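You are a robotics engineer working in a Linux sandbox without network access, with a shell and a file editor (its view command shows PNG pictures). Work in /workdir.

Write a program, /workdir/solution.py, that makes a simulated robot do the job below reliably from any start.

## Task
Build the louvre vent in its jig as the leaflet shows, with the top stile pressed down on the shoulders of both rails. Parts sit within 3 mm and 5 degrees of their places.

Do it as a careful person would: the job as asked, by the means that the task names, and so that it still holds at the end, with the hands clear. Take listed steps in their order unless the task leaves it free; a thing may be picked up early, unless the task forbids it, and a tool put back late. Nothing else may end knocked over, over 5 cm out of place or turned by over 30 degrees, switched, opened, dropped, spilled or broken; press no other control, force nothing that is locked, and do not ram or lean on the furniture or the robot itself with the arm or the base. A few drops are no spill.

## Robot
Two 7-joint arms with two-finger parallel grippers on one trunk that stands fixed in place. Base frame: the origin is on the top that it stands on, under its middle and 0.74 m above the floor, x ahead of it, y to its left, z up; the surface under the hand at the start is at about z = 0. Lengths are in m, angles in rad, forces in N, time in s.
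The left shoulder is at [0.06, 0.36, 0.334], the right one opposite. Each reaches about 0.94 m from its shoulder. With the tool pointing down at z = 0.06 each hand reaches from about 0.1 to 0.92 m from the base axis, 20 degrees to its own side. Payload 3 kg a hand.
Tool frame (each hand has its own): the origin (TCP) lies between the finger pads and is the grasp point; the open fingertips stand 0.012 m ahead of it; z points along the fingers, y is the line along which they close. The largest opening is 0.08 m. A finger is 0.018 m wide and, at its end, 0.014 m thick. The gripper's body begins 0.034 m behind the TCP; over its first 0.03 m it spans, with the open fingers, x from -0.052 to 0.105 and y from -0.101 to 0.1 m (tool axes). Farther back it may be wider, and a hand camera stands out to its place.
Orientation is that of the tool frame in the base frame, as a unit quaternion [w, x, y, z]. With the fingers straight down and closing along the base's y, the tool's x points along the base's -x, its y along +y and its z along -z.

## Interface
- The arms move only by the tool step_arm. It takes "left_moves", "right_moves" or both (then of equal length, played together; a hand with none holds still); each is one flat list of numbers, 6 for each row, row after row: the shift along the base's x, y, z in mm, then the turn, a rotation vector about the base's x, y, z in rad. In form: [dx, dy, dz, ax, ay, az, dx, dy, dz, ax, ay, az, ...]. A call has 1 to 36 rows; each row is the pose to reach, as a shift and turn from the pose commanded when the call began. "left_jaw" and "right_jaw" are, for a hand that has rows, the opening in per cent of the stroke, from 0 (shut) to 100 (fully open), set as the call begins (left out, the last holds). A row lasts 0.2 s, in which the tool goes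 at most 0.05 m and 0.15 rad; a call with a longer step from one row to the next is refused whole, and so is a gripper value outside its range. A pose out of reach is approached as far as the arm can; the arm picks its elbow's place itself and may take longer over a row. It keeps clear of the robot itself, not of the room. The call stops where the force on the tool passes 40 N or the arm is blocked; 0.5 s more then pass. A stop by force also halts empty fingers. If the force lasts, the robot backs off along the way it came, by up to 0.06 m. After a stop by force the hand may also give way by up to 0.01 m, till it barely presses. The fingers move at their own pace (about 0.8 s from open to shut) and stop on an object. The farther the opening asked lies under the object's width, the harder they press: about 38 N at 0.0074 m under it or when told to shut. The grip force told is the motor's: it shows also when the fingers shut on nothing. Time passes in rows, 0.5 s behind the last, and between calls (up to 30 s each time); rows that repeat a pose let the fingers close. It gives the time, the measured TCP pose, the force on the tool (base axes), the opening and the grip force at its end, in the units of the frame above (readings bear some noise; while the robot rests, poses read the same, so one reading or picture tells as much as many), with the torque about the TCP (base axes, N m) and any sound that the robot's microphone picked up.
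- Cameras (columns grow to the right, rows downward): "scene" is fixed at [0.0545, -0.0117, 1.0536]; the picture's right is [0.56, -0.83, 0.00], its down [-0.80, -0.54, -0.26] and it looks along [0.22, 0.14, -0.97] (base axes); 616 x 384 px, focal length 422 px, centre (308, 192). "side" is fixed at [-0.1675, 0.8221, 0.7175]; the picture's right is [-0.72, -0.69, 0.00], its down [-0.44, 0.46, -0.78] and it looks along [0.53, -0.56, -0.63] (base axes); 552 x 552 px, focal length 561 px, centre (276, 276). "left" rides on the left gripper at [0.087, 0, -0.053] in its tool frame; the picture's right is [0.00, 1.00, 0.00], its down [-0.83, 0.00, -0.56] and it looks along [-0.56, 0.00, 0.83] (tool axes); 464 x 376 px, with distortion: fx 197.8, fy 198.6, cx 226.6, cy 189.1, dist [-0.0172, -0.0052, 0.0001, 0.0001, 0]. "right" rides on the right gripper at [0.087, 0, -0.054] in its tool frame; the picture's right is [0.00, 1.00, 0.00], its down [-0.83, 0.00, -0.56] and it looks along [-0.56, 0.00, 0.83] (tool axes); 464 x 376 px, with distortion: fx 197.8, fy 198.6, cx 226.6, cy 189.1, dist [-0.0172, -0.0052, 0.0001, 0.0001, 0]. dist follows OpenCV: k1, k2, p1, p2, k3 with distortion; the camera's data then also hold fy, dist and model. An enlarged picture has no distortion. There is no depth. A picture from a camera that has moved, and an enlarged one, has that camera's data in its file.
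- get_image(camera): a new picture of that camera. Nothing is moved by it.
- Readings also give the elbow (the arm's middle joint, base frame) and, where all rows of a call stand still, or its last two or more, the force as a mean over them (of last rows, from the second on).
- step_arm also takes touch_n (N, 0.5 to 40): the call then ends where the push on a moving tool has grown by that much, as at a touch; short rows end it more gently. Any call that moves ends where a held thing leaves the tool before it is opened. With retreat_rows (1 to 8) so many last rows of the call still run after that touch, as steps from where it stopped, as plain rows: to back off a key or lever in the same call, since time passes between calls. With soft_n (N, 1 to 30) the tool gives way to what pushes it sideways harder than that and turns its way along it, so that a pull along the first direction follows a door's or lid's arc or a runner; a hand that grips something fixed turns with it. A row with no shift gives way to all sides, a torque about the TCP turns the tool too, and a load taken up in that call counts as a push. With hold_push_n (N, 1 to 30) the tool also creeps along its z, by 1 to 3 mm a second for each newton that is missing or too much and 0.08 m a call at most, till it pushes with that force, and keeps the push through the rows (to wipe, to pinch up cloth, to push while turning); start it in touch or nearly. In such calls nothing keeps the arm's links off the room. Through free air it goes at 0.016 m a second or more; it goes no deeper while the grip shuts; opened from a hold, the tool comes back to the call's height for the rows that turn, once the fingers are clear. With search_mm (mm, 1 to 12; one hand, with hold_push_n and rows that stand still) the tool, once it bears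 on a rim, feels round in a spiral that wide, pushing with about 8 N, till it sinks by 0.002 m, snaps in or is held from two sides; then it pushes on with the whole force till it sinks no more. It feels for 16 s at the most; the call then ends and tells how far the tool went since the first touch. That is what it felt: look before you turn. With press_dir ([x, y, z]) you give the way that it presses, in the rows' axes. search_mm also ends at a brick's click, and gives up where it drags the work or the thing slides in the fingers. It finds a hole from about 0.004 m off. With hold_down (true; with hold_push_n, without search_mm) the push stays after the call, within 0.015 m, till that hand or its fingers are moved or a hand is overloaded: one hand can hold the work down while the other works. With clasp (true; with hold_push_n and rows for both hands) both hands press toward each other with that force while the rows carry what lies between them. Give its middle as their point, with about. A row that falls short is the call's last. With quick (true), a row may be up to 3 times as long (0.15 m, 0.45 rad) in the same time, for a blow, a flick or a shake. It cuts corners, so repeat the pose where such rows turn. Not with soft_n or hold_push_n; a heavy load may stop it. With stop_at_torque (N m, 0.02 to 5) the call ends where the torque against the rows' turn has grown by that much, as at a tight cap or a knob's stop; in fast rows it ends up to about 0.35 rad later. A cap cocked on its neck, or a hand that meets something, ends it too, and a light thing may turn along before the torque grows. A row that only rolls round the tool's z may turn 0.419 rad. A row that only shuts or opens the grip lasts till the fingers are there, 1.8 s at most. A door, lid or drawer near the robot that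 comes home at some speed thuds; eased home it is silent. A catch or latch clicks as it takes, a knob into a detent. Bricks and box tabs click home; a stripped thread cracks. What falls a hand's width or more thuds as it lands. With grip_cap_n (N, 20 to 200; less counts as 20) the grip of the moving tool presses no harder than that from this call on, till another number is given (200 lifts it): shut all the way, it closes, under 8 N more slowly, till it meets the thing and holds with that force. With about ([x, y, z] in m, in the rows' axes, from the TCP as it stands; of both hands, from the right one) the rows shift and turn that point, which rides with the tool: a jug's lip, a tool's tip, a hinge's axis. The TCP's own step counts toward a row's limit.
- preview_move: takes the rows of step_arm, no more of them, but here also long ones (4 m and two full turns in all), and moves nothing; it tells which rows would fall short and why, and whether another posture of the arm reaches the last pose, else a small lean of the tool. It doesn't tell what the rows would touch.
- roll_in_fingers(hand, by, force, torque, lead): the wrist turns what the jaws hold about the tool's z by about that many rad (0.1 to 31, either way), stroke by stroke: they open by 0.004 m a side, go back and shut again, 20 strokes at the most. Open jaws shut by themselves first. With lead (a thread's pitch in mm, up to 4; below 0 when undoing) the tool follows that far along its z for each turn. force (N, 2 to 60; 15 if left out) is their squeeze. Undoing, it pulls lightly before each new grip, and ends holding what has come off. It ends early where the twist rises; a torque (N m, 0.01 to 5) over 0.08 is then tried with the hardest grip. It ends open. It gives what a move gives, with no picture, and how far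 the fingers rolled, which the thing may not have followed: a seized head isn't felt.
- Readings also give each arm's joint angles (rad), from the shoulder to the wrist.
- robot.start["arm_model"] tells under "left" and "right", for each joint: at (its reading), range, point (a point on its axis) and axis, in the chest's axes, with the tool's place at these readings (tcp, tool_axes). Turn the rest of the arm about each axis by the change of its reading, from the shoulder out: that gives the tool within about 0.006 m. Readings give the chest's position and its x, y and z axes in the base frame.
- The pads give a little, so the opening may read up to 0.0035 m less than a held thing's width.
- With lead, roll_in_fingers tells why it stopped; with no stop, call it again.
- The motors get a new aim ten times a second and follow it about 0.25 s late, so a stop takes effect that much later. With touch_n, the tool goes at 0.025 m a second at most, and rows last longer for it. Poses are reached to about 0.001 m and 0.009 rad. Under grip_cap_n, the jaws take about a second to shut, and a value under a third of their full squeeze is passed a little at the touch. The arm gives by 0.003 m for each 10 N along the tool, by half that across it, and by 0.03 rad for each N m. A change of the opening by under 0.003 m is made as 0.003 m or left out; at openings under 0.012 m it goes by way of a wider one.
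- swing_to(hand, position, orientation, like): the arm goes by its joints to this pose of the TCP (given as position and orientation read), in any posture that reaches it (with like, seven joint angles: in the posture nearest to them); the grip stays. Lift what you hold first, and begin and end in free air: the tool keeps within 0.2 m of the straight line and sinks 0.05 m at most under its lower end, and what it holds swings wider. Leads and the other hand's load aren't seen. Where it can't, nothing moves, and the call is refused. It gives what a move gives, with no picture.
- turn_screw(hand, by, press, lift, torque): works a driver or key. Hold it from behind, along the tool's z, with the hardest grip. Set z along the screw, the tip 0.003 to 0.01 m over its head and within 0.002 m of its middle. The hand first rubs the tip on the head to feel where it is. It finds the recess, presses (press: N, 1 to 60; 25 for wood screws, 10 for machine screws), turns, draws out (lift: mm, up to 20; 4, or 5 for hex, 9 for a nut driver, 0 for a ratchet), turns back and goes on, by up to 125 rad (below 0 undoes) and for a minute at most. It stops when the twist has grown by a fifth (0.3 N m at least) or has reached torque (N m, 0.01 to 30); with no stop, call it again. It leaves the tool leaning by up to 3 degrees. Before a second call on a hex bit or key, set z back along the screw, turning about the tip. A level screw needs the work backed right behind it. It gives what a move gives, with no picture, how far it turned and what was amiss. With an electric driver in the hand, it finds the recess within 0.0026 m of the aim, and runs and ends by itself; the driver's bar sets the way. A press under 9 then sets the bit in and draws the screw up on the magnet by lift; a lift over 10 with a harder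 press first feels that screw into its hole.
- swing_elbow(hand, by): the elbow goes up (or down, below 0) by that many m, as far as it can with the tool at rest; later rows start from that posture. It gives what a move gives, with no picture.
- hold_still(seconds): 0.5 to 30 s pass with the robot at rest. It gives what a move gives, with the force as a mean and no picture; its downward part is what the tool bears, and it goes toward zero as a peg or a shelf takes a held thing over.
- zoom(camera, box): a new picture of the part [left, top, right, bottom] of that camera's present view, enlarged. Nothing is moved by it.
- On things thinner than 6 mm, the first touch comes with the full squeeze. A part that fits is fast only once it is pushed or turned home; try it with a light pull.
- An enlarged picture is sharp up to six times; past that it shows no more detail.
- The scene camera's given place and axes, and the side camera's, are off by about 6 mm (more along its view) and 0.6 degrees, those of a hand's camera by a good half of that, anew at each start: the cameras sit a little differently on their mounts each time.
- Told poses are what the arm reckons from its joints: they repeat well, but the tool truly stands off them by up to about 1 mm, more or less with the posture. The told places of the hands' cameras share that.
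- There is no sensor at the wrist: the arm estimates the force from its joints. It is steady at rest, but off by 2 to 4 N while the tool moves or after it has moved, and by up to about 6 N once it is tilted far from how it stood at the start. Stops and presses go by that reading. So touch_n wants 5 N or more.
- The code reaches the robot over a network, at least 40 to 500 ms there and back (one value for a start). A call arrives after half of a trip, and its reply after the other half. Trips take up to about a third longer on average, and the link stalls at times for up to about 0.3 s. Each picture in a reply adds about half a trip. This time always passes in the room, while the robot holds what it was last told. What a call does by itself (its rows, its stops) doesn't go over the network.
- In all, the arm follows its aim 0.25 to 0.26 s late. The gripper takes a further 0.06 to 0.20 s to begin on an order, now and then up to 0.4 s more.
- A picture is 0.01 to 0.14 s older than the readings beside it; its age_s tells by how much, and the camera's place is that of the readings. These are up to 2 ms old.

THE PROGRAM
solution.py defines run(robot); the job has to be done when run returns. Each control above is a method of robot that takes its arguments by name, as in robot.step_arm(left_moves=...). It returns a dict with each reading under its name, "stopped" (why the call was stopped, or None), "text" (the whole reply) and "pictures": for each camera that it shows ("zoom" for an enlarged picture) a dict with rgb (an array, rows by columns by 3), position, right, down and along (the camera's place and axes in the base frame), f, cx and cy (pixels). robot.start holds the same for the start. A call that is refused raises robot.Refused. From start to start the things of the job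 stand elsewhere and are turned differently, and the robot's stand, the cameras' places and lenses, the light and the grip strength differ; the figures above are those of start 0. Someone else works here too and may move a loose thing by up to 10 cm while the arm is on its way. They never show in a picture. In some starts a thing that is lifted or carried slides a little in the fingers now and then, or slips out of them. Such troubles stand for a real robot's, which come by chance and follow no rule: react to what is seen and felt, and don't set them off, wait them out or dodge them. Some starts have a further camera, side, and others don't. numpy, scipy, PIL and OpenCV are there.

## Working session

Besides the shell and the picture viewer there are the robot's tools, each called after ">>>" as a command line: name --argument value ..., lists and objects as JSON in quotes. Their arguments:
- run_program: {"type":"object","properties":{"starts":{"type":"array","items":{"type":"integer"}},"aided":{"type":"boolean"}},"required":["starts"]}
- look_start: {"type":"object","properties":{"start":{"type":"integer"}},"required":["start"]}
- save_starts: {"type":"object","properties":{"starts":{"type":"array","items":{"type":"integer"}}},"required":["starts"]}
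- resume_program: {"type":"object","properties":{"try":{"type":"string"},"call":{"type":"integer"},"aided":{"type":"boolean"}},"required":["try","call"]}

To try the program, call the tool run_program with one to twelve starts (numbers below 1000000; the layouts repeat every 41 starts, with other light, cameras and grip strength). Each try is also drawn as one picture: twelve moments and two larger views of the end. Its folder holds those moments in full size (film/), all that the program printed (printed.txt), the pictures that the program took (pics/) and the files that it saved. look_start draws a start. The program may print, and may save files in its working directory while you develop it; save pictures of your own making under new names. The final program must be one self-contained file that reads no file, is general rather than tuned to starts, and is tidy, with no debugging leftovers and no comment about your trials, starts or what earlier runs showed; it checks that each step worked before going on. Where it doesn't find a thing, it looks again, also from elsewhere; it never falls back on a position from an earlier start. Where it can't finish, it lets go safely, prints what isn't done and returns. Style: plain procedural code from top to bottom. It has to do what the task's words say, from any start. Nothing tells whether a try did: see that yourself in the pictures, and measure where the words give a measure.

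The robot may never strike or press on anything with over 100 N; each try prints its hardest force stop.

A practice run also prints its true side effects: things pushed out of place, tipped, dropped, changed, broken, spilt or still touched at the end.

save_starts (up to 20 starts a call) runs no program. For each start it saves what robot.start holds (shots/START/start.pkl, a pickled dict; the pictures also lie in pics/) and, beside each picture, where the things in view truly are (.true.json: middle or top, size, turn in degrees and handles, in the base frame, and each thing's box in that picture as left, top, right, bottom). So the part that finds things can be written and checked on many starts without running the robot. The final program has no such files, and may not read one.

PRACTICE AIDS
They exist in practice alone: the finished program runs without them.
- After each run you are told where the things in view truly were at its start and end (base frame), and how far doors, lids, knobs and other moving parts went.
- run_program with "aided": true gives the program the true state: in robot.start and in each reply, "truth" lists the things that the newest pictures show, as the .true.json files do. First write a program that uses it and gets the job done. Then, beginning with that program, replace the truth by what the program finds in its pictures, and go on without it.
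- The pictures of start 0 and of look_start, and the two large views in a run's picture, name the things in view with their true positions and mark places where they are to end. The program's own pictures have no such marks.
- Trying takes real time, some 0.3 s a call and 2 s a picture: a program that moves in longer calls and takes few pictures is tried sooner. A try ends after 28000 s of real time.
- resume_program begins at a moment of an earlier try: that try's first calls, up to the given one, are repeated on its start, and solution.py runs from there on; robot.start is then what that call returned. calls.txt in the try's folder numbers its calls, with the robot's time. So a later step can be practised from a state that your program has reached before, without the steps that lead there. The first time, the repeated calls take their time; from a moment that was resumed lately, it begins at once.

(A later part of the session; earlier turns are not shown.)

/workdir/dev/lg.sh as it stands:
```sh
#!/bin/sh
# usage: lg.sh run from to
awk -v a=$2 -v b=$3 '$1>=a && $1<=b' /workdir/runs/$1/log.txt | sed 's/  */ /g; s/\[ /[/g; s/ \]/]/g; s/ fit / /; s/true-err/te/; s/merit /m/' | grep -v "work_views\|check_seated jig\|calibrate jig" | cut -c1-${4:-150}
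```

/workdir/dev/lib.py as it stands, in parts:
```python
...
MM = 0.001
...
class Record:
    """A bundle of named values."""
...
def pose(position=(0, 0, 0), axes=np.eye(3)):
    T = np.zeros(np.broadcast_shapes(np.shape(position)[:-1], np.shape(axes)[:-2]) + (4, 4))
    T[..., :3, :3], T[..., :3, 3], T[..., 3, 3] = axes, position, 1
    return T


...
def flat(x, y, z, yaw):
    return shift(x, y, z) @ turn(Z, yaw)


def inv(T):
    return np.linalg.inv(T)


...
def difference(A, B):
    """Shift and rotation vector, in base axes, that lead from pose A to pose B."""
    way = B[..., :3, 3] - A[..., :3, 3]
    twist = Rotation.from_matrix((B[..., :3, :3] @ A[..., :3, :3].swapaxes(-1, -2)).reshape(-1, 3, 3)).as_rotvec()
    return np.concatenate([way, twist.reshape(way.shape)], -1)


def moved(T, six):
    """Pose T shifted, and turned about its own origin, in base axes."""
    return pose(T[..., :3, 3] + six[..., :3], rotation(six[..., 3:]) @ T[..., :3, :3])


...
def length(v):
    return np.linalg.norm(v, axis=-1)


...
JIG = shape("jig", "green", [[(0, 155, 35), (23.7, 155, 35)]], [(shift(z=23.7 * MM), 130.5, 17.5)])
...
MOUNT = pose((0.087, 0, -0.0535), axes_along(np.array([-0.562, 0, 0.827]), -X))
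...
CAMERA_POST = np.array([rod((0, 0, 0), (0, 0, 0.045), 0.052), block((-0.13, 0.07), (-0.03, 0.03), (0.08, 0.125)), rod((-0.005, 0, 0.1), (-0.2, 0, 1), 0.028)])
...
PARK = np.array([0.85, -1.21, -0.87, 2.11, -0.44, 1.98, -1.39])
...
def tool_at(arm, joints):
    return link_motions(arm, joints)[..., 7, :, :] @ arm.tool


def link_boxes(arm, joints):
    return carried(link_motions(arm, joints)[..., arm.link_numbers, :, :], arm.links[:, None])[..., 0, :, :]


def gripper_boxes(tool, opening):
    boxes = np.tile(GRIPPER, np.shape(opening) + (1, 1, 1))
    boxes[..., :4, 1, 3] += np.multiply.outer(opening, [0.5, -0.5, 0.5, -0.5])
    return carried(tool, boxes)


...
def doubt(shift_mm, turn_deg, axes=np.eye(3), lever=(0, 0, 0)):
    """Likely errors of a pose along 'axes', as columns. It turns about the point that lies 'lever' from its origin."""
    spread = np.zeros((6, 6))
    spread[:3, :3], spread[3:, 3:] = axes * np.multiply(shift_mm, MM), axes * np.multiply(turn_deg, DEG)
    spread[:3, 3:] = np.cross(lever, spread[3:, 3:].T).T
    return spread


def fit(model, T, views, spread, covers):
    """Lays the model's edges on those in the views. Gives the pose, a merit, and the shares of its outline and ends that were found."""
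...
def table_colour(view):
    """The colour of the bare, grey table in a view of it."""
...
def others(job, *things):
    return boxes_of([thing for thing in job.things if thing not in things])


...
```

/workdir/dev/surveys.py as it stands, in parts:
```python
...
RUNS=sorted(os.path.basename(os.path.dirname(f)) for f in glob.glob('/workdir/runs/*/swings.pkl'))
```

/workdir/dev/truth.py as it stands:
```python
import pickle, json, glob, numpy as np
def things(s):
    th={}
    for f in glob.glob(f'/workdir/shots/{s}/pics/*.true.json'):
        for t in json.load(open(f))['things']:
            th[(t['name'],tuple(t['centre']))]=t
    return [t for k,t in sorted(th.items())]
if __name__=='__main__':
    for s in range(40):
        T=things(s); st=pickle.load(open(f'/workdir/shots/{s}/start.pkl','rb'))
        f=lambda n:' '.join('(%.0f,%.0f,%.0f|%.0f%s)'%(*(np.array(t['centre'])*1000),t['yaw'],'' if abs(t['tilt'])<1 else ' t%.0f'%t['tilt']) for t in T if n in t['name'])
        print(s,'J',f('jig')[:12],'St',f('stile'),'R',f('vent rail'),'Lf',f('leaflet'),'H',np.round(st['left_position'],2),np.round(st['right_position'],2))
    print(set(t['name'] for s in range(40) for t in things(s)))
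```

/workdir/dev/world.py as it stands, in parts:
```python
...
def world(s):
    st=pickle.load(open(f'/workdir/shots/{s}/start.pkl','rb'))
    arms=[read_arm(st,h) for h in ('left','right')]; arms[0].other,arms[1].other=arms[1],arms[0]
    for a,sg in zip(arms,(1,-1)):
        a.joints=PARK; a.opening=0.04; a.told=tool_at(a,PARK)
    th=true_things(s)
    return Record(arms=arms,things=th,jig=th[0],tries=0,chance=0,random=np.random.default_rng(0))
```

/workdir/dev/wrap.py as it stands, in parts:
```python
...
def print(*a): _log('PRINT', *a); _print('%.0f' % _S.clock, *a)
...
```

```bash
cd /workdir/dev; cat > t_cal.py <<'E'
import sys,time
from surveys import *
np.seterr(all='ignore'); np.set_printoptions(precision=1,suppress=True,linewidth=220)
def all_views(run,job,white):
    d=f'/workdir/runs/{run}/'; S=pickle.load(open(d+'swings.pkl','rb')); out=[]
    calls=[l.split() for l in open(d+'calls.txt') if l[0].isdigit()]
    zt=[float(c[1]) for c in calls if c[3]=='zoom']
    for f,t in zip(sorted(glob.glob(d+'pics/*_zoom.json'),key=lambda f:int(os.path.basename(f).split('_')[0])),zt):
        p=json.load(open(f)); told=pose(p['position'],Rotation.from_matrix(np.array([p['right'],p['down'],p['along']]).T).as_matrix())
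        q={}
        for x in S:
            if x['t1']<=t: q[x['arm']]=x['q1']; q['left' if x['arm']=='right' else 'right']=x['other']
        e=[length(difference(tool_at(a,q[a.name])@MOUNT,told)[:3]) for a in job.arms]
        k=int(np.argmin(e)); arm=job.arms[k]
        if e[k]>0.012: continue
        j,o=q[arm.name],q[arm.other.name]
        covers=[gripper_boxes(tool_at(arm,j),0.08)[:5],link_boxes(arm,j)[:4],arm.base,CAMERA_POST,gripper_boxes(tool_at(arm.other,o),0.08),link_boxes(arm.other,o),arm.other.base]
        out.append(Record(t=t,file=f,arm=arm,k=k,told=told,pose=told,f=p['f'],centre=np.array([p['cx'],p['cy']])-0.5,covers=np.concatenate(covers),parked=np.abs(j-PARK).max()<0.16))
    return out
def load(v,white):
    v.rgb=cv2.GaussianBlur(np.array(Image.open(v.file[:-4]+'png').convert('RGB')).astype(np.float32),(0,0),0.6)
    if v.k not in white: white[v.k]=table_colour(v)
    v.rgb/=white[v.k]
if __name__=='__main__':
  R={}
  for run in [r for r in RUNS if r.startswith('022')]:
    job=world(int(run.split('start')[1])%41); white={}; V=all_views(run,job,white); jig=job.jig
    park=[[v for v in V[14:] if v.parked and v.k==k][:14] for k in (0,1)]
    S=[]
    for kind,vs in (('wide',V[:6]),('near',V[6:14]),('park',park[0]+park[1])):
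        for v in vs:
            load(v,white); seen=fit(JIG,jig.pose,[v],doubt(5,1),others(job,jig))
            if seen.outline>0.5 and seen.count>15: S.append(dict(kind=kind,k=v.k,told=v.told,pose=seen.pose,info=seen.information,outline=seen.outline,count=seen.count,f=v.f,t=v.t))
    R[run]=(jig.pose,S); print(run,[(s['kind'][0],s['k'],int(s['count'])) for s in S],flush=True)
  pickle.dump(R,open('cal.pkl','wb'))
E
OMP_NUM_THREADS=1 python3 t_cal.py
```

```text
022_start42 [('w', 0, 44), ('w', 0, 26), ('w', 0, 36), ('w', 1, 38), ('w', 1, 25), ('w', 1, 30), ('n', 0, 150), ('n', 0, 108), ('n', 0, 114), ('n', 0, 134), ('n', 1, 98), ('n', 1, 114), ('n', 1, 142), ('n', 1, 121), ('p', 0, 69), ('p', 0, 106), ('p', 0, 122), ('p', 0, 145), ('p', 0, 120), ('p', 0, 117), ('p', 0, 130), ('p', 0, 111), ('p', 0, 115), ('p', 0, 122), ('p', 0, 134), ('p', 1, 97), ('p', 1, 95), ('p', 1, 99), ('p', 1, 23), ('p', 1, 107), ('p', 1, 104), ('p', 1, 115), ('p', 1, 117), ('p', 1, 115), ('p', 1, 115), ('p', 1, 79), ('p', 1, 112), ('p', 1, 112)]
022_start43 [('w', 0, 44), ('w', 0, 26), ('w', 0, 36), ('w', 1, 38), ('w', 1, 25), ('w', 1, 29), ('n', 0, 102), ('n', 0, 91), ('n', 0, 152), ('n', 0, 104), ('n', 1, 114), ('n', 1, 68), ('n', 1, 128), ('n', 1, 73), ('p', 0, 94), ('p', 0, 79), ('p', 0, 76), ('p', 0, 75), ('p', 0, 76), ('p', 0, 94), ('p', 0, 140), ('p', 0, 154), ('p', 0, 160), ('p', 0, 122), ('p', 0, 136), ('p', 0, 150), ('p', 1, 53), ('p', 1, 101), ('p', 1, 99), ('p', 1, 102), ('p', 1, 30), ('p', 1, 103), ('p', 1, 103), ('p', 1, 105), ('p', 1, 25), ('p', 1, 107), ('p', 1, 105), ('p', 1, 105), ('p', 1, 118)]
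022_start44 [('w', 0, 38), ('w', 0, 25), ('w', 0, 27), ('w', 1, 44), ('w', 1, 26), ('w', 1, 36), ('n', 0, 62), ('n', 0, 142), ('n', 0, 148), ('n', 0, 97), ('n', 1, 140), ('n', 1, 116), ('n', 1, 76), ('n', 1, 128), ('p', 0, 130), ('p', 0, 124), ('p', 0, 151), ('p', 0, 152), ('p', 0, 94), ('p', 0, 101), ('p', 0, 107), ('p', 0, 16), ('p', 0, 142), ('p', 0, 148), ('p', 0, 164), ('p', 1, 72), ('p', 1, 109), ('p', 1, 106), ('p', 1, 110), ('p', 1, 32), ('p', 1, 113), ('p', 1, 111), ('p', 1, 115), ('p', 1, 33), ('p', 1, 117), ('p', 1, 115), ('p', 1, 119), ('p', 1, 123)]
022_start45 [('w', 0, 26), ('w', 0, 26), ('w', 0, 17), ('w', 1, 26), ('w', 1, 26), ('w', 1, 35), ('n', 0, 55), ('n', 0, 69), ('n', 0, 130), ('n', 0, 133), ('n', 1, 140), ('n', 1, 59), ('n', 1, 109), ('n', 1, 140), ('p', 0, 61), ('p', 0, 19), ('p', 0, 61), ('p', 0, 63), ('p', 0, 18), ('p', 0, 53), ('p', 0, 67), ('p', 0, 66), ('p', 0, 69), ('p', 0, 36), ('p', 0, 37), ('p', 0, 45), ('p', 1, 60), ('p', 1, 62), ('p', 1, 61), ('p', 1, 65), ('p', 1, 39), ('p', 1, 71), ('p', 1, 69), ('p', 1, 73), ('p', 1, 74), ('p', 1, 74), ('p', 1, 76)]
022_start47 [('w', 0, 46), ('w', 0, 26), ('w', 0, 38), ('w', 1, 44), ('w', 1, 21), ('w', 1, 22), ('n', 0, 62), ('n', 0, 78), ('n', 0, 134), ('n', 0, 106), ('n', 1, 125), ('n', 1, 70), ('n', 1, 140), ('n', 1, 118), ('p', 0, 111), ('p', 0, 97), ('p', 0, 109), ('p', 0, 129), ('p', 0, 143), ('p', 0, 162), ('p', 0, 123), ('p', 0, 133), ('p', 0, 151), ('p', 0, 115), ('p', 1, 29), ('p', 1, 29), ('p', 1, 111), ('p', 1, 111), ('p', 1, 111), ('p', 1, 16), ('p', 1, 111), ('p', 1, 111), ('p', 1, 111), ('p', 1, 111), ('p', 1, 111)]
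022_start48 [('w', 0, 44), ('w', 0, 26), ('w', 0, 36), ('w', 1, 38), ('w', 1, 25), ('w', 1, 30), ('n', 0, 131), ('n', 0, 134), ('n', 0, 122), ('n', 0, 95), ('n', 1, 105), ('n', 1, 74), ('n', 1, 114), ('n', 1, 142), ('p', 0, 126), ('p', 0, 143), ('p', 0, 157), ('p', 0, 118), ('p', 0, 126), ('p', 0, 123), ('p', 0, 125), ('p', 0, 137), ('p', 0, 152), ('p', 0, 143), ('p', 0, 147), ('p', 0, 176), ('p', 1, 116), ('p', 1, 54), ('p', 1, 101), ('p', 1, 100), ('p', 1, 100), ('p', 1, 103), ('p', 1, 29), ('p', 1, 104), ('p', 1, 103), ('p', 1, 105), ('p', 1, 23), ('p', 1, 116), ('p', 1, 106), ('p', 1, 116)]
022_start51 [('w', 0, 40), ('w', 0, 25), ('w', 0, 27), ('w', 1, 44), ('w', 1, 26), ('w', 1, 36), ('n', 0, 132), ('n', 0, 70), ('n', 0, 118), ('n', 0, 112), ('n', 1, 137), ('n', 1, 61), ('n', 1, 108), ('n', 1, 106), ('p', 0, 99), ('p', 0, 105), ('p', 0, 111), ('p', 0, 29), ('p', 0, 104), ('p', 0, 109), ('p', 0, 124), ('p', 0, 124), ('p', 1, 70), ('p', 1, 59), ('p', 1, 59), ('p', 1, 59), ('p', 1, 59), ('p', 1, 90), ('p', 1, 106), ('p', 1, 73), ('p', 1, 109), ('p', 1, 107), ('p', 1, 110), ('p', 1, 31), ('p', 1, 113)]
022_start52 [('w', 0, 39), ('w', 0, 44), ('w', 1, 46), ('w', 1, 44), ('w', 1, 21), ('n', 0, 110), ('n', 0, 140), ('n', 0, 150), ('n', 0, 131), ('n', 1, 105), ('n', 1, 132), ('n', 1, 128), ('n', 1, 132), ('p', 0, 65), ('p', 0, 59), ('p', 0, 80), ('p', 0, 79), ('p', 0, 80), ('p', 0, 60), ('p', 0, 83), ('p', 0, 83), ('p', 0, 82), ('p', 0, 95), ('p', 0, 96), ('p', 0, 96), ('p', 0, 57), ('p', 1, 46), ('p', 1, 62), ('p', 1, 60), ('p', 1, 64), ('p', 1, 50), ('p', 1, 66), ('p', 1, 65), ('p', 1, 65), ('p', 1, 67), ('p', 1, 71), ('p', 1, 68), ('p', 1, 71), ('p', 1, 33)]
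022_start55 [('w', 0, 26), ('w', 0, 26), ('w', 0, 18), ('w', 1, 26), ('w', 1, 26), ('w', 1, 34), ('n', 0, 110), ('n', 0, 111), ('n', 0, 128), ('n', 0, 106), ('n', 1, 104), ('n', 1, 141), ('n', 1, 110), ('n', 1, 115), ('p', 0, 70), ('p', 0, 71), ('p', 0, 81), ('p', 0, 97), ('p', 0, 74), ('p', 0, 80), ('p', 0, 77), ('p', 1, 59), ('p', 1, 61), ('p', 1, 59), ('p', 1, 62), ('p', 1, 39), ('p', 1, 70), ('p', 1, 67), ('p', 1, 70), ('p', 1, 73), ('p', 1, 71), ('p', 1, 75), ('p', 1, 77)]
022_start56 [('w', 0, 31), ('w', 0, 26), ('w', 0, 29), ('w', 1, 27), ('w', 1, 26), ('w', 1, 32), ('n', 0, 61), ('n', 0, 146), ('n', 0, 148), ('n', 0, 123), ('n', 1, 101), ('n', 1, 146), ('n', 1, 132), ('n', 1, 109), ('p', 0, 116), ('p', 0, 76), ('p', 0, 96), ('p', 0, 97), ('p', 0, 133), ('p', 0, 145), ('p', 0, 160), ('p', 0, 137), ('p', 0, 141), ('p', 0, 158), ('p', 0, 109), ('p', 1, 113), ('p', 1, 98), ('p', 1, 106), ('p', 1, 104), ('p', 1, 110), ('p', 1, 80), ('p', 1, 112), ('p', 1, 111), ('p', 1, 114), ('p', 1, 66), ('p', 1, 118), ('p', 1, 115), ('p', 1, 121), ('p', 1, 22)]
022_start58 [('w', 0, 46), ('w', 0, 26), ('w', 0, 38), ('w', 1, 44), ('w', 1, 21), ('w', 1, 23), ('n', 0, 54), ('n', 0, 101), ('n', 0, 134), ('n', 0, 140), ('n', 1, 79), ('n', 1, 146), ('n', 1, 140), ('n', 1, 127), ('p', 0, 104), ('p', 0, 119), ('p', 0, 134), ('p', 0, 149), ('p', 0, 101), ('p', 0, 96), ('p', 0, 104), ('p', 0, 123), ('p', 0, 132), ('p', 0, 151), ('p', 0, 115), ('p', 1, 28), ('p', 1, 108), ('p', 1, 108), ('p', 1, 108), ('p', 1, 108), ('p', 1, 109), ('p', 1, 109), ('p', 1, 108), ('p', 1, 108), ('p', 1, 108), ('p', 1, 51)]
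022_start68 [('w', 0, 22), ('w', 0, 26), ('w', 0, 24), ('w', 1, 27), ('w', 1, 26), ('w', 1, 36), ('n', 0, 53), ('n', 0, 138), ('n', 0, 146), ('n', 0, 148), ('n', 1, 110), ('n', 1, 116), ('n', 1, 140), ('n', 1, 132), ('p', 0, 91), ('p', 0, 17), ('p', 0, 91), ('p', 0, 90), ('p', 0, 118), ('p', 0, 116), ('p', 0, 71), ('p', 0, 51), ('p', 0, 51), ('p', 0, 103), ('p', 0, 108), ('p', 0, 108), ('p', 1, 78), ('p', 1, 107), ('p', 1, 106), ('p', 1, 109), ('p', 1, 88), ('p', 1, 115), ('p', 1, 111), ('p', 1, 119), ('p', 1, 39), ('p', 1, 122), ('p', 1, 121), ('p', 1, 127), ('p', 1, 24), ('p', 1, 132)]
```

```bash
cd /workdir/dev; cat > t_cal2.py <<'E'
from world import *
np.set_printoptions(precision=1,suppress=True,linewidth=220)
R=pickle.load(open('cal.pkl','rb'))
def solve(J,S,mm,dg):
    W=[]
    for s in S:
        noise=doubt(mm,dg,lever=(s['told']-J)[:3,3]); W.append(np.linalg.inv(np.linalg.cholesky(np.linalg.inv(s['info']+100*np.eye(6))+noise@noise.T)))
    def un(v): return flat(*(J[:2,3]+v[:2]),0,np.arctan2(J[1,0],J[0,0])+v[2]),moved(np.eye(4),v[3:].reshape(2,6))
    def err(v):
        P,C=un(v); return np.concatenate([w@difference(s['pose'],s['told']@inv(s['told']@C[s['k']])@P) for s,w in zip(S,W)]+[v[3:]/np.tile([0.004]*3+[0.006]*3,2)])
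    return un(least_squares(err,np.zeros(15),x_scale=MM,loss='soft_l1',f_scale=2).x)
def resid(s,P,C):
    d=difference(s['told']@inv(s['told']@C[s['k']])@P,s['pose']); I=s['info']
    return np.linalg.solve(I[:3,:3]+np.eye(3)/0.001**2,(I@d)[:3])*1000
for run,(J,S) in R.items():
    near=[s for s in S if s['kind']=='near']; wide=[s for s in S if s['kind']=='wide']
    park=[max((s for s in S if s['kind']=='park' and s['k']==k),key=lambda s:s['count']) for k in (0,1)]
    line=run[4:]
    for name,use in (('n',near),('nw',near+wide),('nwp',near+wide+park)):
        P,C=solve(J,use,0.5,0.1)
        line+=' | %s jig %s park %s near %.1f wide %.1f'%(name,(P-J)[:2,3]*1000,np.array([length(resid(s,P,C)) for s in park]),max(length(resid(s,P,C)) for s in near),max(length(resid(s,P,C)) for s in wide))
    print(line)
E
OMP_NUM_THREADS=1 python3 t_cal2.py
```

```text
start42 | n jig [0.5 0.1] park [0.8 1.2] near 0.9 wide 0.6 | nw jig [0.6 0.1] park [1.  1.7] near 1.0 wide 0.4 | nwp jig [0.6 0.1] park [0.7 1.1] near 0.9 wide 0.5
start43 | n jig [-0.2 -0.1] park [1.4 2.4] near 0.5 wide 0.5 | nw jig [-0.2 -0.1] park [1.5 2.4] near 0.5 wide 0.3 | nwp jig [-0.3 -0.1] park [1.1 1.4] near 0.5 wide 0.4
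start44 | n jig [ 0.5 -0.2] park [1.  0.9] near 0.6 wide 0.9 | nw jig [ 0.5 -0.2] park [0.8 0.6] near 0.5 wide 0.4 | nwp jig [ 0.5 -0.2] park [0.4 0.4] near 0.6 wide 0.3
start45 | n jig [-0.3 -0.6] park [5.1 1. ] near 1.2 wide 1.8 | nw jig [-0.3 -0.8] park [5.3 0.6] near 1.3 wide 1.0 | nwp jig [-0.4 -0.8] park [3.8 0.5] near 1.5 wide 1.5
start47 | n jig [0.3 0.1] park [0.8 2.4] near 0.4 wide 0.7 | nw jig [0.2 0.1] park [0.7 1.5] near 0.4 wide 0.3 | nwp jig [0.2 0. ] park [0.4 0.7] near 0.4 wide 0.2
start48 | n jig [ 0.1 -0.4] park [0.8 0.3] near 1.2 wide 0.7 | nw jig [ 0.1 -0.4] park [0.4 1. ] near 1.1 wide 0.4 | nwp jig [ 0.1 -0.4] park [0.3 0.5] near 1.1 wide 0.5
start51 | n jig [ 0.4 -0.1] park [2.1 0.5] near 0.8 wide 0.7 | nw jig [ 0.4 -0.2] park [1.4 0.5] near 0.7 wide 0.5 | nwp jig [ 0.4 -0.2] park [0.8 0.4] near 0.7 wide 0.4
start52 | n jig [0.1 0.9] park [0.4 3.2] near 1.7 wide 1.4 | nw jig [0.2 0.9] park [0.3 2.3] near 1.7 wide 0.6 | nwp jig [0.2 0.9] park [0.5 1.6] near 1.8 wide 0.7
start55 | n jig [-0.1  0. ] park [1.9 1.4] near 0.5 wide 1.2 | nw jig [-0.2  0. ] park [1.5 1.8] near 0.6 wide 0.5 | nwp jig [-0.2 -0. ] park [0.9 1.2] near 0.6 wide 0.7
start56 | n jig [-0.1 -0.2] park [1.8 1.6] near 0.6 wide 1.5 | nw jig [-0.2 -0.3] park [2.3 1.8] near 0.7 wide 0.9 | nwp jig [-0.2 -0.4] park [1.7 1.2] near 0.7 wide 1.1
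start58 | n jig [ 0.3 -0.3] park [0.7 1.6] near 1.0 wide 1.0 | nw jig [ 0.3 -0.3] park [0.9 1.7] near 0.9 wide 0.6 | nwp jig [ 0.2 -0.4] park [0.7 1.1] near 1.0 wide 0.7
start68 | n jig [-0.3 -0.4] park [2.4 2.6] near 1.3 wide 2.4 | nw jig [-0.3 -0.2] park [2.2 2.8] near 1.5 wide 1.0 | nwp jig [-0.4 -0.2] park [1.2 1.8] near 1.7 wide 1.5
```

```bash
cd /workdir; dev/lg.sh 022_start51 150 235 200 | grep -v "measure_load stile"; echo; dev/lg.sh 022_start52 150 450 200
```

```text
 156.6 closed left gap 33.6 of 34.0
 159.8 measured_near stile f011 out 0.97 ends 0.97 n 169 m246 d [0.3 -0.1 -1.] [-0.3 -0. -0.4] te [0.6 0.2 -0.]
 159.8 put left the bottom stile cost 1.6
 163.4 measured_near stile f012 out 0.97 ends 0.97 n 186 m232 d [-0.1 -0.1 0.2] [0.1 -0. -0.4] te [1.1 0.3 0.]
 167.3 measured_near stile f013 out 0.97 ends 0.97 n 183 m254 d [-0.4 -0. 0.5] [-0. -0. -0.2] te [0.5 0.6 -0.3]
 171.4 feel left F 18 short 15.8 at [336.4 -69.6 44.9] force [-0.3 -1.1 0.2] load [335.8 0.5 30.9]
 174.1 feel left F 18 short 16.5 at [336.6 -69.7 45.6] force [-1. -0.2 1.1] load [335.4 0.4 31.7]
 176.9 feel left F 18 short 15.5 at [335.3 -69.4 44.6] force [-0.8 -0.6 -1.5] load [334.8 0.8 31.1]
 179.7 feel left F 18 short 16.7 at [336.5 -70.4 45.8] force [0.4 -0.6 0.9] load [335.3 -0.3 32.]
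 182.8 feel left F 18 short 16.3 at [335.5 -70.1 45.4] force [0.9 2.6 2.2] load [335.4 0.1 31.8]
 184.4 measured_near stile f014 out 0.96 ends 0.95 n 160 m231 d [-0.9 -0.3 -2.9] [-2.6 0. 0.3] te [0.6 0.2 -0.]
 186.1 measured_near stile f015 out 0.97 ends 0.95 n 160 m232 d [-0.6 0.3 -0.2] [-0. -0. 0.1] te [0.8 0.1 -0.]
 190.2 feel left F 18 short 16.1 at [336.1 -69.9 45.] force [-0.2 -0.2 -0.8] load [335.4 0.9 31.2]
 192.9 feel left F 18 short 15.9 at [336.3 -70. 44.8] force [0.5 1.1 -1.5] load [335.4 0.8 31.1]
 195.6 feel left F 18 short 16.2 at [335.5 -70.2 45.1] force [-0.1 1. -0.2] load [335. 0.7 31.5]
 198.3 feel left F 18 short 17.4 at [336.3 -71.2 46.3] force [-0.4 0.2 -0.4] load [335.1 -0.4 32.4]
 201.4 feel left F 18 short 16.6 at [335.5 -70.7 45.5] force [-0.2 -0.1 2.1] load [335.3 0.2 32.2]
 203.1 PRINT the bottom stile did not go in
 203.1 put left the bottom stile cost 2.0
 206.2 measured_near stile f016 out 0.97 ends 0.95 n 154 m219 d [0. -0.7 -3.9] [-2.8 0. 0.1] te [0.9 -0. -0.6]
 209.9 measured_near stile f017 out 0.97 ends 0.95 n 146 m212 d [-0.5 0.1 0.7] [0.1 -0. 0.2] te [0.4 0.8 0.3]
 214.9 feel left F 18 short 9.0 at [335.9 -71.1 37.7] force [0.3 0.2 0.9] load [335.4 -0.1 24.3]
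 219.1 check_seated stile f018 out 0.98 ends 0.95 n 156 m227 d [0.1 -0.2 -0.5] [0. 0.1 0.] te [0.5 0.7 -0.2]
 219.1 pick left slat at [367.8 -247.8 85.1] grip [0. 0. 71.] z[0. 0. -1.] y[-1. 0. 0.] cost 1.0
 224.9 look_again slat f019 out 0.96 ends 0.90 n 137 m114 d [1.2 0.4 -1.7] [-0.3 0.2 -0.2] te [1.1 -1.3 -1.6]
 231.9 closed left gap 28.0 of 28.0

 153.6 look_again stile f010 out 0.97 ends 0.89 n 98 m138 d [0.3 -0.9 -0.7] [-0.1 0. 0.1] te [0.8 0.6 0.5]
 161.6 closed right gap 33.8 of 34.0
 164.9 measured_near stile f011 out 0.97 ends 0.94 n 118 m166 d [-0.1 -0.4 -1.] [-0.2 0. -0.1] te [0.4 0.6 -0.3]
 164.9 put right the bottom stile cost 0.7
 169.9 measured_near stile f012 out 0.97 ends 0.93 n 115 m184 d [-0.4 -0. 0.2] [0.1 -0. -0.2] te [-0. 0.3 -0.7]
 174.5 measured_near stile f013 out 0.97 ends 0.93 n 124 m199 d [-0.4 -0. 0.] [-0.1 -0. -0.1] te [0.5 0.3 -0.1]
 179.6 feel right F 18 short 13.6 at [236.2 -0.1 43.3] force [0.9 -1.7 -0.4] load [235.8 0.3 28.6]
 182.5 feel right F 18 short 13.8 at [235.5 0.4 43.5] force [1.7 -1.6 0.] load [235.1 0.8 28.8]
 185.4 feel right F 18 short 13.7 at [235.6 0.6 43.4] force [2. -2.4 1.2] load [235.2 1. 28.7]
 188.4 feel right F 18 short 13.6 at [235.5 0.6 43.3] force [1. -0.6 2.4] load [235.1 1.1 28.6]
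 191.5 feel right F 18 short 13.5 at [235.6 0.4 43.2] force [0.8 -0.7 -0.1] load [235.2 0.8 28.5]
 193.5 measured_near stile f014 out 0.98 ends 0.93 n 125 m204 d [-0.9 0.4 0.7] [2.4 0. -0.1] te [0.2 0.4 -0.3]
 195.9 measured_near stile f015 out 0.98 ends 0.93 n 124 m198 d [-0.7 -0.2 -0.1] [0. -0. -0.1] te [0.1 -0.1 -0.2]
 201.0 feel right F 18 short 13.8 at [235.5 0.4 42.9] force [0.5 -2. 2.7] load [234.9 0.4 28.8]
 203.9 feel right F 18 short 14.1 at [235.7 1.1 43.2] force [0.2 -3.4 1.6] load [235. 1.1 29.1]
 206.9 feel right F 18 short 13.6 at [235.9 0.8 42.7] force [1. -2.9 1.] load [235.2 0.8 28.6]
 209.9 feel right F 18 short 13.6 at [235.5 0.6 42.7] force [0.8 -2.1 0.3] load [234.8 0.5 28.6]
 213.0 feel right F 18 short 13.8 at [235.8 1.3 42.9] force [0.9 -2.3 2.4] load [235.1 1.3 28.8]
 215.0 PRINT the bottom stile did not go in
 215.0 put right the bottom stile cost 1.0
 215.0 SWING right off [-0.08, 0.0, 0.07, -0.0, -0.03, 0.0, 0.02]
 218.7 measured_near stile f016 out 0.97 ends 0.93 n 111 m188 d [-0.7 0.5 0.2] [2.7 0. 0.2] te [-0.4 0.6 -0.4]
 223.3 measured_near stile f017 out 0.98 ends 0.93 n 122 m203 d [-0.4 -0.1 0.] [0.1 -0. 0.3] te [0.5 0.2 0.2]
 228.4 feel right F 18 short 13.3 at [235.3 0.8 42.2] force [1.4 -1. -1.7] load [234.8 0.6 28.3]
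 231.4 feel right F 18 short 13.7 at [235.7 0.8 42.6] force [2.5 -1.4 -2.6] load [235.3 0.5 28.7]
 234.4 feel right F 18 short 13.7 at [235.8 1. 42.6] force [1.7 -1.8 1.6] load [235.4 0.7 28.7]
 237.5 feel right F 18 short 13.9 at [235.5 1.6 42.8] force [0.9 -3.4 -0.3] load [235. 1.4 28.9]
 240.6 feel right F 18 short 14.1 at [235.8 1.8 43.] force [1.3 -2.8 0.] load [235.4 1.6 29.1]
 242.6 measured_near stile f018 out 0.97 ends 0.93 n 111 m193 d [-0.4 0.1 0.2] [2.3 -0. 0.3] te [-0.3 0.6 -0.1]
 245.0 measured_near stile f019 out 0.98 ends 0.93 n 121 m197 d [-0.3 0.1 0.1] [0. -0. 0.3] te [0.5 0.2 -0.3]
 250.2 feel right F 18 short 13.7 at [235.1 1. 42.2] force [1.4 -1.8 -0.6] load [234.8 0.3 28.7]
 253.0 feel right F 18 short 13.6 at [236. 1.2 42.1] force [1.5 -0.3 -0.7] load [235.7 0.4 28.6]
 255.9 feel right F 18 short 14.1 at [235.6 2.2 42.6] force [2.5 -2.2 1.8] load [235.3 1.4 29.1]
 259.0 feel right F 18 short 13.9 at [235.6 1.8 42.4] force [0.8 -5.1 9.5] load [235.3 1. 28.9]
 262.2 feel right F 18 short 13.6 at [235.6 1.7 42.1] force [2.5 -1.4 -1.1] load [235.3 0.9 28.6]
 264.2 PRINT the bottom stile did not go in
 264.2 put right the bottom stile cost 1.0
 264.2 SWING right off [0.14, 0.0, -0.14, -0.0, 0.01, 0.0, -0.01]
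 267.7 measured_near stile f020 out 0.97 ends 0.93 n 110 m190 d [0.1 -0.1 0.] [2.6 -0. 0.2] te [0.6 0.3 0.]
 272.3 measured_near stile f021 out 0.97 ends 0.93 n 109 m184 d [-0.5 0.2 0.3] [-0.2 -0. 0.2] te [-0.2 0.3 0.2]
 277.5 feel right F 18 short 13.8 at [235.7 1.7 41.9] force [0.6 -1.2 -1.] load [235.2 0.7 28.8]
 280.4 feel right F 18 short 14.1 at [235.6 1.9 42.2] force [0.4 -0.4 -0.3] load [235.1 0.9 29.1]
 283.4 feel right F 18 short 13.8 at [235.6 2.2 41.9] force [1.5 -1.3 -0.3] load [235.1 1.1 28.8]
 286.5 feel right F 18 short 13.7 at [235.4 1.8 41.8] force [-0.2 -0.4 -2.2] load [234.9 0.7 28.7]
 289.9 feel right F 18 short 14.1 at [235.6 2.5 42.2] force [0.4 -0.8 0.7] load [235.1 1.4 29.1]
 291.9 measured_near stile f022 out 0.97 ends 0.93 n 111 m185 d [-0.3 0.3 0.2] [2.5 -0. 0.2] te [0.4 0.5 -0.1]
 294.1 measured_near stile f023 out 0.97 ends 0.93 n 111 m183 d [-0.2 0.2 0.] [-0. -0. 0.1] te [-0.3 0.5 -0.7]
 299.6 feel right F 18 short 13.5 at [235.8 2. 41.4] force [1.1 -3.9 2.5] load [235.5 1. 28.5]
 302.5 feel right F 18 short 13.9 at [235.5 2.3 41.8] force [2.6 -0.4 -1.8] load [235.3 1.3 28.9]
 305.5 feel right F 18 short 13.2 at [235.5 2. 41.1] force [-0.3 -5.4 6.5] load [235.3 0.8 28.2]
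 308.4 feel right F 18 short 13.8 at [235.4 2.9 41.6] force [1.5 -1.6 0.1] load [235.2 1.8 28.7]
 311.7 feel right F 18 short 14.0 at [235.5 2.6 41.9] force [0.5 -1.5 0.4] load [235.3 1.5 29.]
 313.7 PRINT the bottom stile did not go in
 313.7 put right the bottom stile cost 1.5
 316.5 measured_near stile f024 out 0.97 ends 0.93 n 101 m180 d [-0.5 -0.2 0.6] [2.2 -0. -0.] te [0.3 0.1 -0.9]
 321.1 measured_near stile f025 out 0.98 ends 0.93 n 120 m199 d [-0.3 0.4 -0.1] [0.3 -0. 0.] te [0.2 0.9 0.1]
 326.1 feel right F 18 short 13.5 at [235.7 2. 40.8] force [1. -2.6 1.] load [235.4 0.5 28.5]
 329.2 feel right F 18 short 13.9 at [235.4 2.5 41.2] force [2.5 0.1 -1.1] load [235.1 1. 28.9]
 332.2 feel right F 18 short 13.5 at [235.5 2.2 40.8] force [1. -0.9 -0.6] load [235.2 0.7 28.5]
 335.2 feel right F 18 short 13.9 at [235.3 3. 41.2] force [2.9 -1.4 -1.1] load [235. 1.5 28.9]
 338.3 feel right F 18 short 13.6 at [235.5 2.6 40.9] force [1.1 -1.6 0.] load [235.2 1.1 28.6]
 340.3 measured_near stile f026 out 0.97 ends 0.93 n 114 m192 d [-0.4 -0. 0.] [2.3 -0. 0.3] te [0.3 0.7 0.1]
 342.6 measured_near stile f027 out 0.97 ends 0.93 n 113 m189 d [-0.3 0.1 0.1] [0.1 -0. 0.1] te [0.4 0.7 -0.5]
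 347.7 feel right F 18 short 13.5 at [235.9 2.2 40.6] force [1.2 -1.5 0.] load [235.6 0.4 28.5]
 350.6 feel right F 18 short 13.8 at [235.6 2.9 40.9] force [1.7 -1.2 -1.7] load [235.3 1. 28.8]
 353.5 feel right F 18 short 13.8 at [235.6 2.8 40.9] force [1.5 -0.7 -0.4] load [235.3 0.9 28.8]
 356.5 feel right F 18 short 13.5 at [235.3 2.7 40.6] force [0.2 -0.8 1.4] load [235. 0.8 28.5]
 359.7 feel right F 18 short 13.8 at [235.3 3.4 40.9] force [1.8 -1.5 -1.3] load [235. 1.5 28.8]
 361.7 PRINT the bottom stile did not go in
 361.7 put right the bottom stile cost 3.3
 361.7 SWING right off [-0.07, 0.01, 0.07, -0.0, -0.02, 0.01, 0.01]
 365.3 measured_near stile f028 out 0.98 ends 0.93 n 130 m197 d [-0.4 -0.3 0.] [2.2 0. 0.1] te [0.4 0.2 0.1]
 369.9 measured_near stile f029 out 0.97 ends 0.93 n 111 m183 d [-0.3 0.4 0.2] [-0. -0. 0.1] te [-0.4 -0.2 0.1]
 375.3 feel right F 18 short 13.7 at [235.7 2.5 40.4] force [0. -1.9 -1.7] load [235.4 0.2 28.6]
 378.2 feel right F 18 short 13.8 at [235.3 3.2 40.6] force [1.8 -2.4 -0.4] load [235.1 0.9 28.8]
 381.2 feel right F 18 short 14.2 at [235.5 3.7 40.9] force [1.9 -0.4 -1.9] load [235.2 1.4 29.1]
 384.3 feel right F 18 short 14.0 at [235.3 3.7 40.7] force [2.8 -3.9 2.] load [235.1 1.4 28.9]
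 387.4 feel right F 18 short 13.5 at [235.3 3.1 40.3] force [1.3 -1.3 -0.9] load [235. 0.8 28.5]
 389.4 measured_near stile f030 out 0.97 ends 0.93 n 108 m180 d [-0.3 -0.2 0.1] [2.1 -0. 0.] te [0.4 0.1 -0.4]
 391.8 measured_near stile f031 out 0.97 ends 0.93 n 108 m178 d [-0.4 0.4 0.1] [0.1 -0. 0.] te [0.3 0.6 -0.4]
 397.0 feel right F 18 short 13.6 at [235.9 3.1 40.] force [2.5 -3.1 1.9] load [235.5 0.6 28.6]
 399.8 feel right F 18 short 14.3 at [235.5 4. 40.7] force [2.2 -0.8 -0.5] load [235.1 1.5 29.3]
 402.8 feel right F 18 short 13.6 at [235.5 3.4 40.] force [1.9 -1.8 1.1] load [235.1 0.8 28.6]
 405.8 feel right F 18 short 14.3 at [235.2 4.2 40.7] force [1.5 -3.1 1.2] load [234.8 1.6 29.3]
 409.0 feel right F 18 short 13.9 at [235.6 4.1 40.3] force [2.1 -1.3 2.] load [235.2 1.5 28.9]
 411.0 PRINT the bottom stile did not go in
 411.0 set_down right
 413.1 feel right F 6 short 39.7 at [235.5 3.1 39.7] force [1.2 -0.4 0.] load [235.1 0.5 28.3]
 441.6 found (3 s) stile [235. 1. 25.] missing []
 441.6 pick left slat at [269. -244.7 84.9] grip [0. 0. 71.] z[0. 0. -1.] y[1. 0. 0.] cost 1.4
```

```bash
cd /workdir; grep -n "^[0-9]* 1\(7[0-9]\|8[0-3]\)\." runs/022_start52/calls.txt; echo; grep "^[0-9]* 1\(6[7-9]\|7[0-5]\)\." runs/022_start51/calls.txt; for r in runs/022_* runs/021_*; do echo $r $(awk '/ put /{if(n)printf "%s:%d ",n,c; n=$4 $5; c=0} /F 18/{c++} END{printf "%s:%d\n",n,c}' $r/log.txt | sed 's/the//g'); done
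cat > solution.py <<'E'
import numpy as np
def run(robot):
    s=robot.start
    hand='right' if s['right_finger_gap']<0.05 and s['right_position'][2]<0.1 else 'left'
    def show(tag,r): print(tag,'%.1f'%r['clock'],np.round(np.array(r[hand+'_position'])*1000,1),r[hand+'_force'],r[hand+'_wrist_torque'],r.get('stopped'))
    show('start',s)
    rows=[]
    for dx,dy,tw in [(0,0,0),(0,0,0),(0,1,0),(0,2,0),(0,2,0),(0,0,0),(0,-2,0),(0,-2,0),(0,0,0),(1.5,0,0),(1.5,0,0),(-1.5,0,0),(-1.5,0,0),(0,0,0),(0,0,0)]:
        rows+=[dx,dy,0,0,0,tw]
    r=robot.step_arm(**{hand+'_moves':rows},hold_push_n=12,press_dir=[0,0,-1]); show('wiggle',r); print(r['text'][:600])
    r=robot.step_arm(**{hand+'_moves':[0,0,-2,0,0,0,0,0,-4,0,0,0,0,0,-6,0,0,0,0,0,-8,0,0,0]},touch_n=18); show('push',r)
    print([t for t in (r.get('truth') or {'things':[]})['things'] if 'stile' in t['name']] if isinstance(r.get('truth'),dict) else r.get('truth'))
E
```

```text
61:61 170.2 s zoom
62:62 170.6 s zoom
63:63 174.5 s step_arm
64:64 174.8 s zoom
65:65 175.2 s zoom
66:66 177.0 s step_arm
67:67 179.6 s step_arm
68:68 180.8 s step_arm
69:69 182.5 s step_arm
70:70 183.7 s step_arm

64 167.3 s step_arm
65 167.4 s zoom
66 167.5 s zoom
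67 169.2 s step_arm
68 171.4 s step_arm
69 172.4 s step_arm
70 174.1 s step_arm
71 175.1 s step_arm
runs/022_start42 bottom:1 slat1:1 slat2:0 slat2:1 slat3:1 slat4:1 slat5:1 slat6:1 rails:1 rails:1 top:1
runs/022_start43 bottom:7 slat1:1 slat2:1 slat3:1 slat4:1 slat5:1 slat6:1 rails:1 rails:1
runs/022_start44 bottom:4 slat1:1 slat2:1 slat3:1 slat4:1 slat5:1 slat6:1 rails:1 rails:1 top:1
runs/022_start45 bottom:0 bottom:10 bottom:10 bottom:4 bottom:10 bottom:0 bottom:0 bottom:0 bottom:0 bottom:1 slat1:1 slat2:1 slat3:1 slat4:1 slat5:1 slat6:1 rails:1 rails:0 rails:1 top:1
runs/022_start47 bottom:1 slat1:1 slat2:1 slat3:1 slat4:1 slat5:1 slat6:1 rails:1 rails:1 top:1
runs/022_start48 bottom:1 slat1:1 slat2:1 slat3:1 slat4:1 slat5:1 slat6:1 rails:1 rails:1 top:1
runs/022_start51 bottom:10 bottom:1 slat1:1 slat2:1 slat3:1 slat4:1 slat5:1 slat6:1 rails:1 rails:1 top:1
runs/022_start52 bottom:10 bottom:10 bottom:10 bottom:10 bottom:10 slat1:1 slat2:1 slat3:1 slat4:1 slat5:1 slat6:1 rails:1 rails:1 top:1
runs/022_start55 bottom:1 slat1:1 slat2:1 slat3:1 slat4:1 slat5:1 slat6:1 rails:1 rails:1 top:1
runs/022_start56 bottom:1 slat1:1 slat2:1 slat3:1 slat4:1 slat5:1 slat6:1 rails:1 rails:1 top:1
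runs/022_start58 bottom:1 slat1:1 slat2:1 slat3:1 slat4:1 slat5:1 slat6:1 rails:1 rails:1 top:1
runs/022_start68 bottom:1 slat1:1 slat2:1 slat3:1 slat4:1 slat5:1 slat6:1 rails:1 rails:1 top:6
runs/021_start16 bottom:1 slat1:0 slat1:0 slat1:0 slat1:1 slat2:1 slat3:1 slat4:1 slat5:1 slat6:1 rails:1 rails:1 top:1
runs/021_start22 bottom:0 bottom:1 slat1:1 slat2:0 slat2:0 slat2:0 slat2:1 slat3:1 slat4:1 slat5:1 slat6:1 rails:1 rails:1 top:0 top:1
runs/021_start27 bottom:1 slat1:1 slat2:1 slat3:1 slat4:1 slat5:1 slat6:1
runs/021_start8 bottom:1 slat1:1 slat2:1 slat3:0 slat3:1 slat4:1 slat5:1 slat6:1 rails:1 rails:1 top:1
```

>>> resume_program --try "022_start52" --call 67 --aided true

```text
start 52: the program ran to its end; ended at 185 s after 2 calls; force stops 0; side effects: vent stile0 is still touched; picture: runs/023_start52/film.png
truly, at the start (base frame, m): slotted stile middle [0.341, 0.024, 0.012], turned -95.0 degrees; slotted stile middle [0.405, -0.005, 0.012], turned -89.0 degrees; vent rail middle [0.427, 0.347, 0.017], turned 32.0 degrees; vent rail middle [0.349, 0.179, 0.018], turned 66.0 degrees; louvre slat middle [0.268, -0.246, 0.085], turned 0.0 degrees; louvre slat middle [0.268, -0.298, 0.085], turned 0.0 degrees; louvre slat middle [0.268, -0.354, 0.085], turned 0.0 degrees; louvre slat middle [0.352, -0.25, 0.085], turned 0.0 degrees; louvre slat middle [0.352, -0.298, 0.085], turned 0.0 degrees; louvre slat middle [0.352, -0.35, 0.085], turned 0.0 degrees; leaflet middle [0.547, -0.012, 0.133], turned -87.0 degrees
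truly, at the end (base frame, m): slotted stile middle [0.235, 0.0, 0.024], turned -90.0 degrees; slotted stile middle [0.405, -0.005, 0.012], turned -89.0 degrees; vent rail middle [0.427, 0.347, 0.017], turned 32.0 degrees; vent rail middle [0.349, 0.179, 0.018], turned 66.0 degrees; louvre slat middle [0.268, -0.246, 0.085], turned 0.0 degrees; louvre slat middle [0.268, -0.298, 0.085], turned 0.0 degrees; louvre slat middle [0.268, -0.354, 0.085], turned 0.0 degrees; louvre slat middle [0.352, -0.25, 0.085], turned 0.0 degrees; louvre slat middle [0.352, -0.298, 0.085], turned 0.0 degrees; louvre slat middle [0.352, -0.35, 0.085], turned 0.0 degrees; leaflet middle [0.547, -0.012, 0.133], turned -87.0 degrees
ine, as far along as the tool got
wiggle 183.4 [236.3   0.3  38.1] [0.3, -7.2, 9.9] [0.2, -0.14, 0.04] None
clock: 183.4
left_position: [0.3315, 0.548, 0.4814]
left_orientation: [0.094, 0.711, 0.674, -0.175]
left_force: [1.7, 0.5, -0.7]
left_wrist_torque: [0.04, 0.3, -0.04]
left_finger_gap: 0.0799
left_grasp_force: 0.0
left_joint angles: [0.817, -1.18, -0.871, 2.114, -0.421, 1.963, -1.419]
left_elbow: [-0.08, 0.6009, 0.504]
right_position: [0.2363, 0.0003, 0.0381]
right_orientation: [0.0, 0.708, -0.706, 0.001]
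right_force: [0.3, -7.2, 9.9]
right_wrist_torque: [0.2, -0.14, 0.04]
right_finger_gap: 0.0338
right_grasp_force: 44.1
right_joint angles: [0.789, 0.316, 0.234, 2.67, -0.421, 0.178, -0.145]
rig
push 185.0 [236.3   0.3  37.9] [0.2, -0.7, 1.0] [0.21, 0.02, 0.08] stopped in row 4 (right hand): the force on the tool changed by as much as was asked; the commanded pose now lies on the row's line, as far along as the tool got
[{'name': 'slotted stile', 'centre': [0.235, 0.0, 0.024], 'size': [0.26, 0.034, 0.024], 'yaw': -90.0, 'tilt': 0, 'foot_top_z': [0.012, 0.036]}, {'name': 'slotted stile', 'centre': [0.405, -0.005, 0.012], 'size': [0.26, 0.034, 0.024], 'yaw': -89.0, 'tilt': 0, 'foot_top_z': [0.0, 0.024]}, {'name': 'vent rail', 'centre': [0.427, 0.347, 0.017], 'size': [0.036, 0.034, 0.158], 'yaw': 32.0, 'tilt': 90, 'foot_top_z': [0.0, 0.034]}, {'name': 'vent rail', 'centre': [0.349, 0.179, 0.018], 'size': [0.036, 0.034, 0.158], 'yaw': 66.0, 'tilt': 90, 'foot_top_z': [0.0, 0.036]}, {'name': 'louvre slat', 'centre': [0.268, -0.246, 0.085], 'size': [0.028, 0.006, 0.158], 'yaw': 0.0, 'tilt': 1, 'foot_top_z': [0.006, 0.164]}, {'name': 'louvre slat', 'centre': [0.268, -0.298, 0.085], 'size': [0.028, 0.006, 0.158], 'yaw': 0.0, 'tilt': 1, 'foot_top_z': [0.006, 0.164]}, {'name': 'louvre slat', 'centre': [0.268, -0.354, 0.085], 'size': [0.028, 0.006, 0.158], 'yaw': 0.0, 'tilt': 1, 'foot_top_z': [0.006, 0.164]}, {'name': 'louvre slat', 'centre': [0.352, -0.25, 0.085], 'size': [0.028, 0.006, 0.158], 'yaw': 0.0, 'tilt': 1, 'foot_top_z': [0.006, 0.164]}, {'name': 'louvre slat', 'centre': [0.352, -0.298, 0.085], 'size': [0.028, 0.006, 0.158], 'yaw': 0.0, 'tilt': 1, 'foot_top_z': [0.006, 0.164]}, {'name': 'louvre slat', 'centre': [0.352, -0.35, 0.085], 'size': [0.028, 0.006, 0.158], 'yaw': 0.0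, 'tilt': 1, 'foot_top_z': [0.006, 0.164]}, {'name': 'leaflet', 'centre': [0.547, -0.012, 0.133], 'size': [0.42, 0.193, 0.265], 'yaw': -87.0, 'tilt': 0, 'foot_top_z': [0.0, 0.265]}]
```

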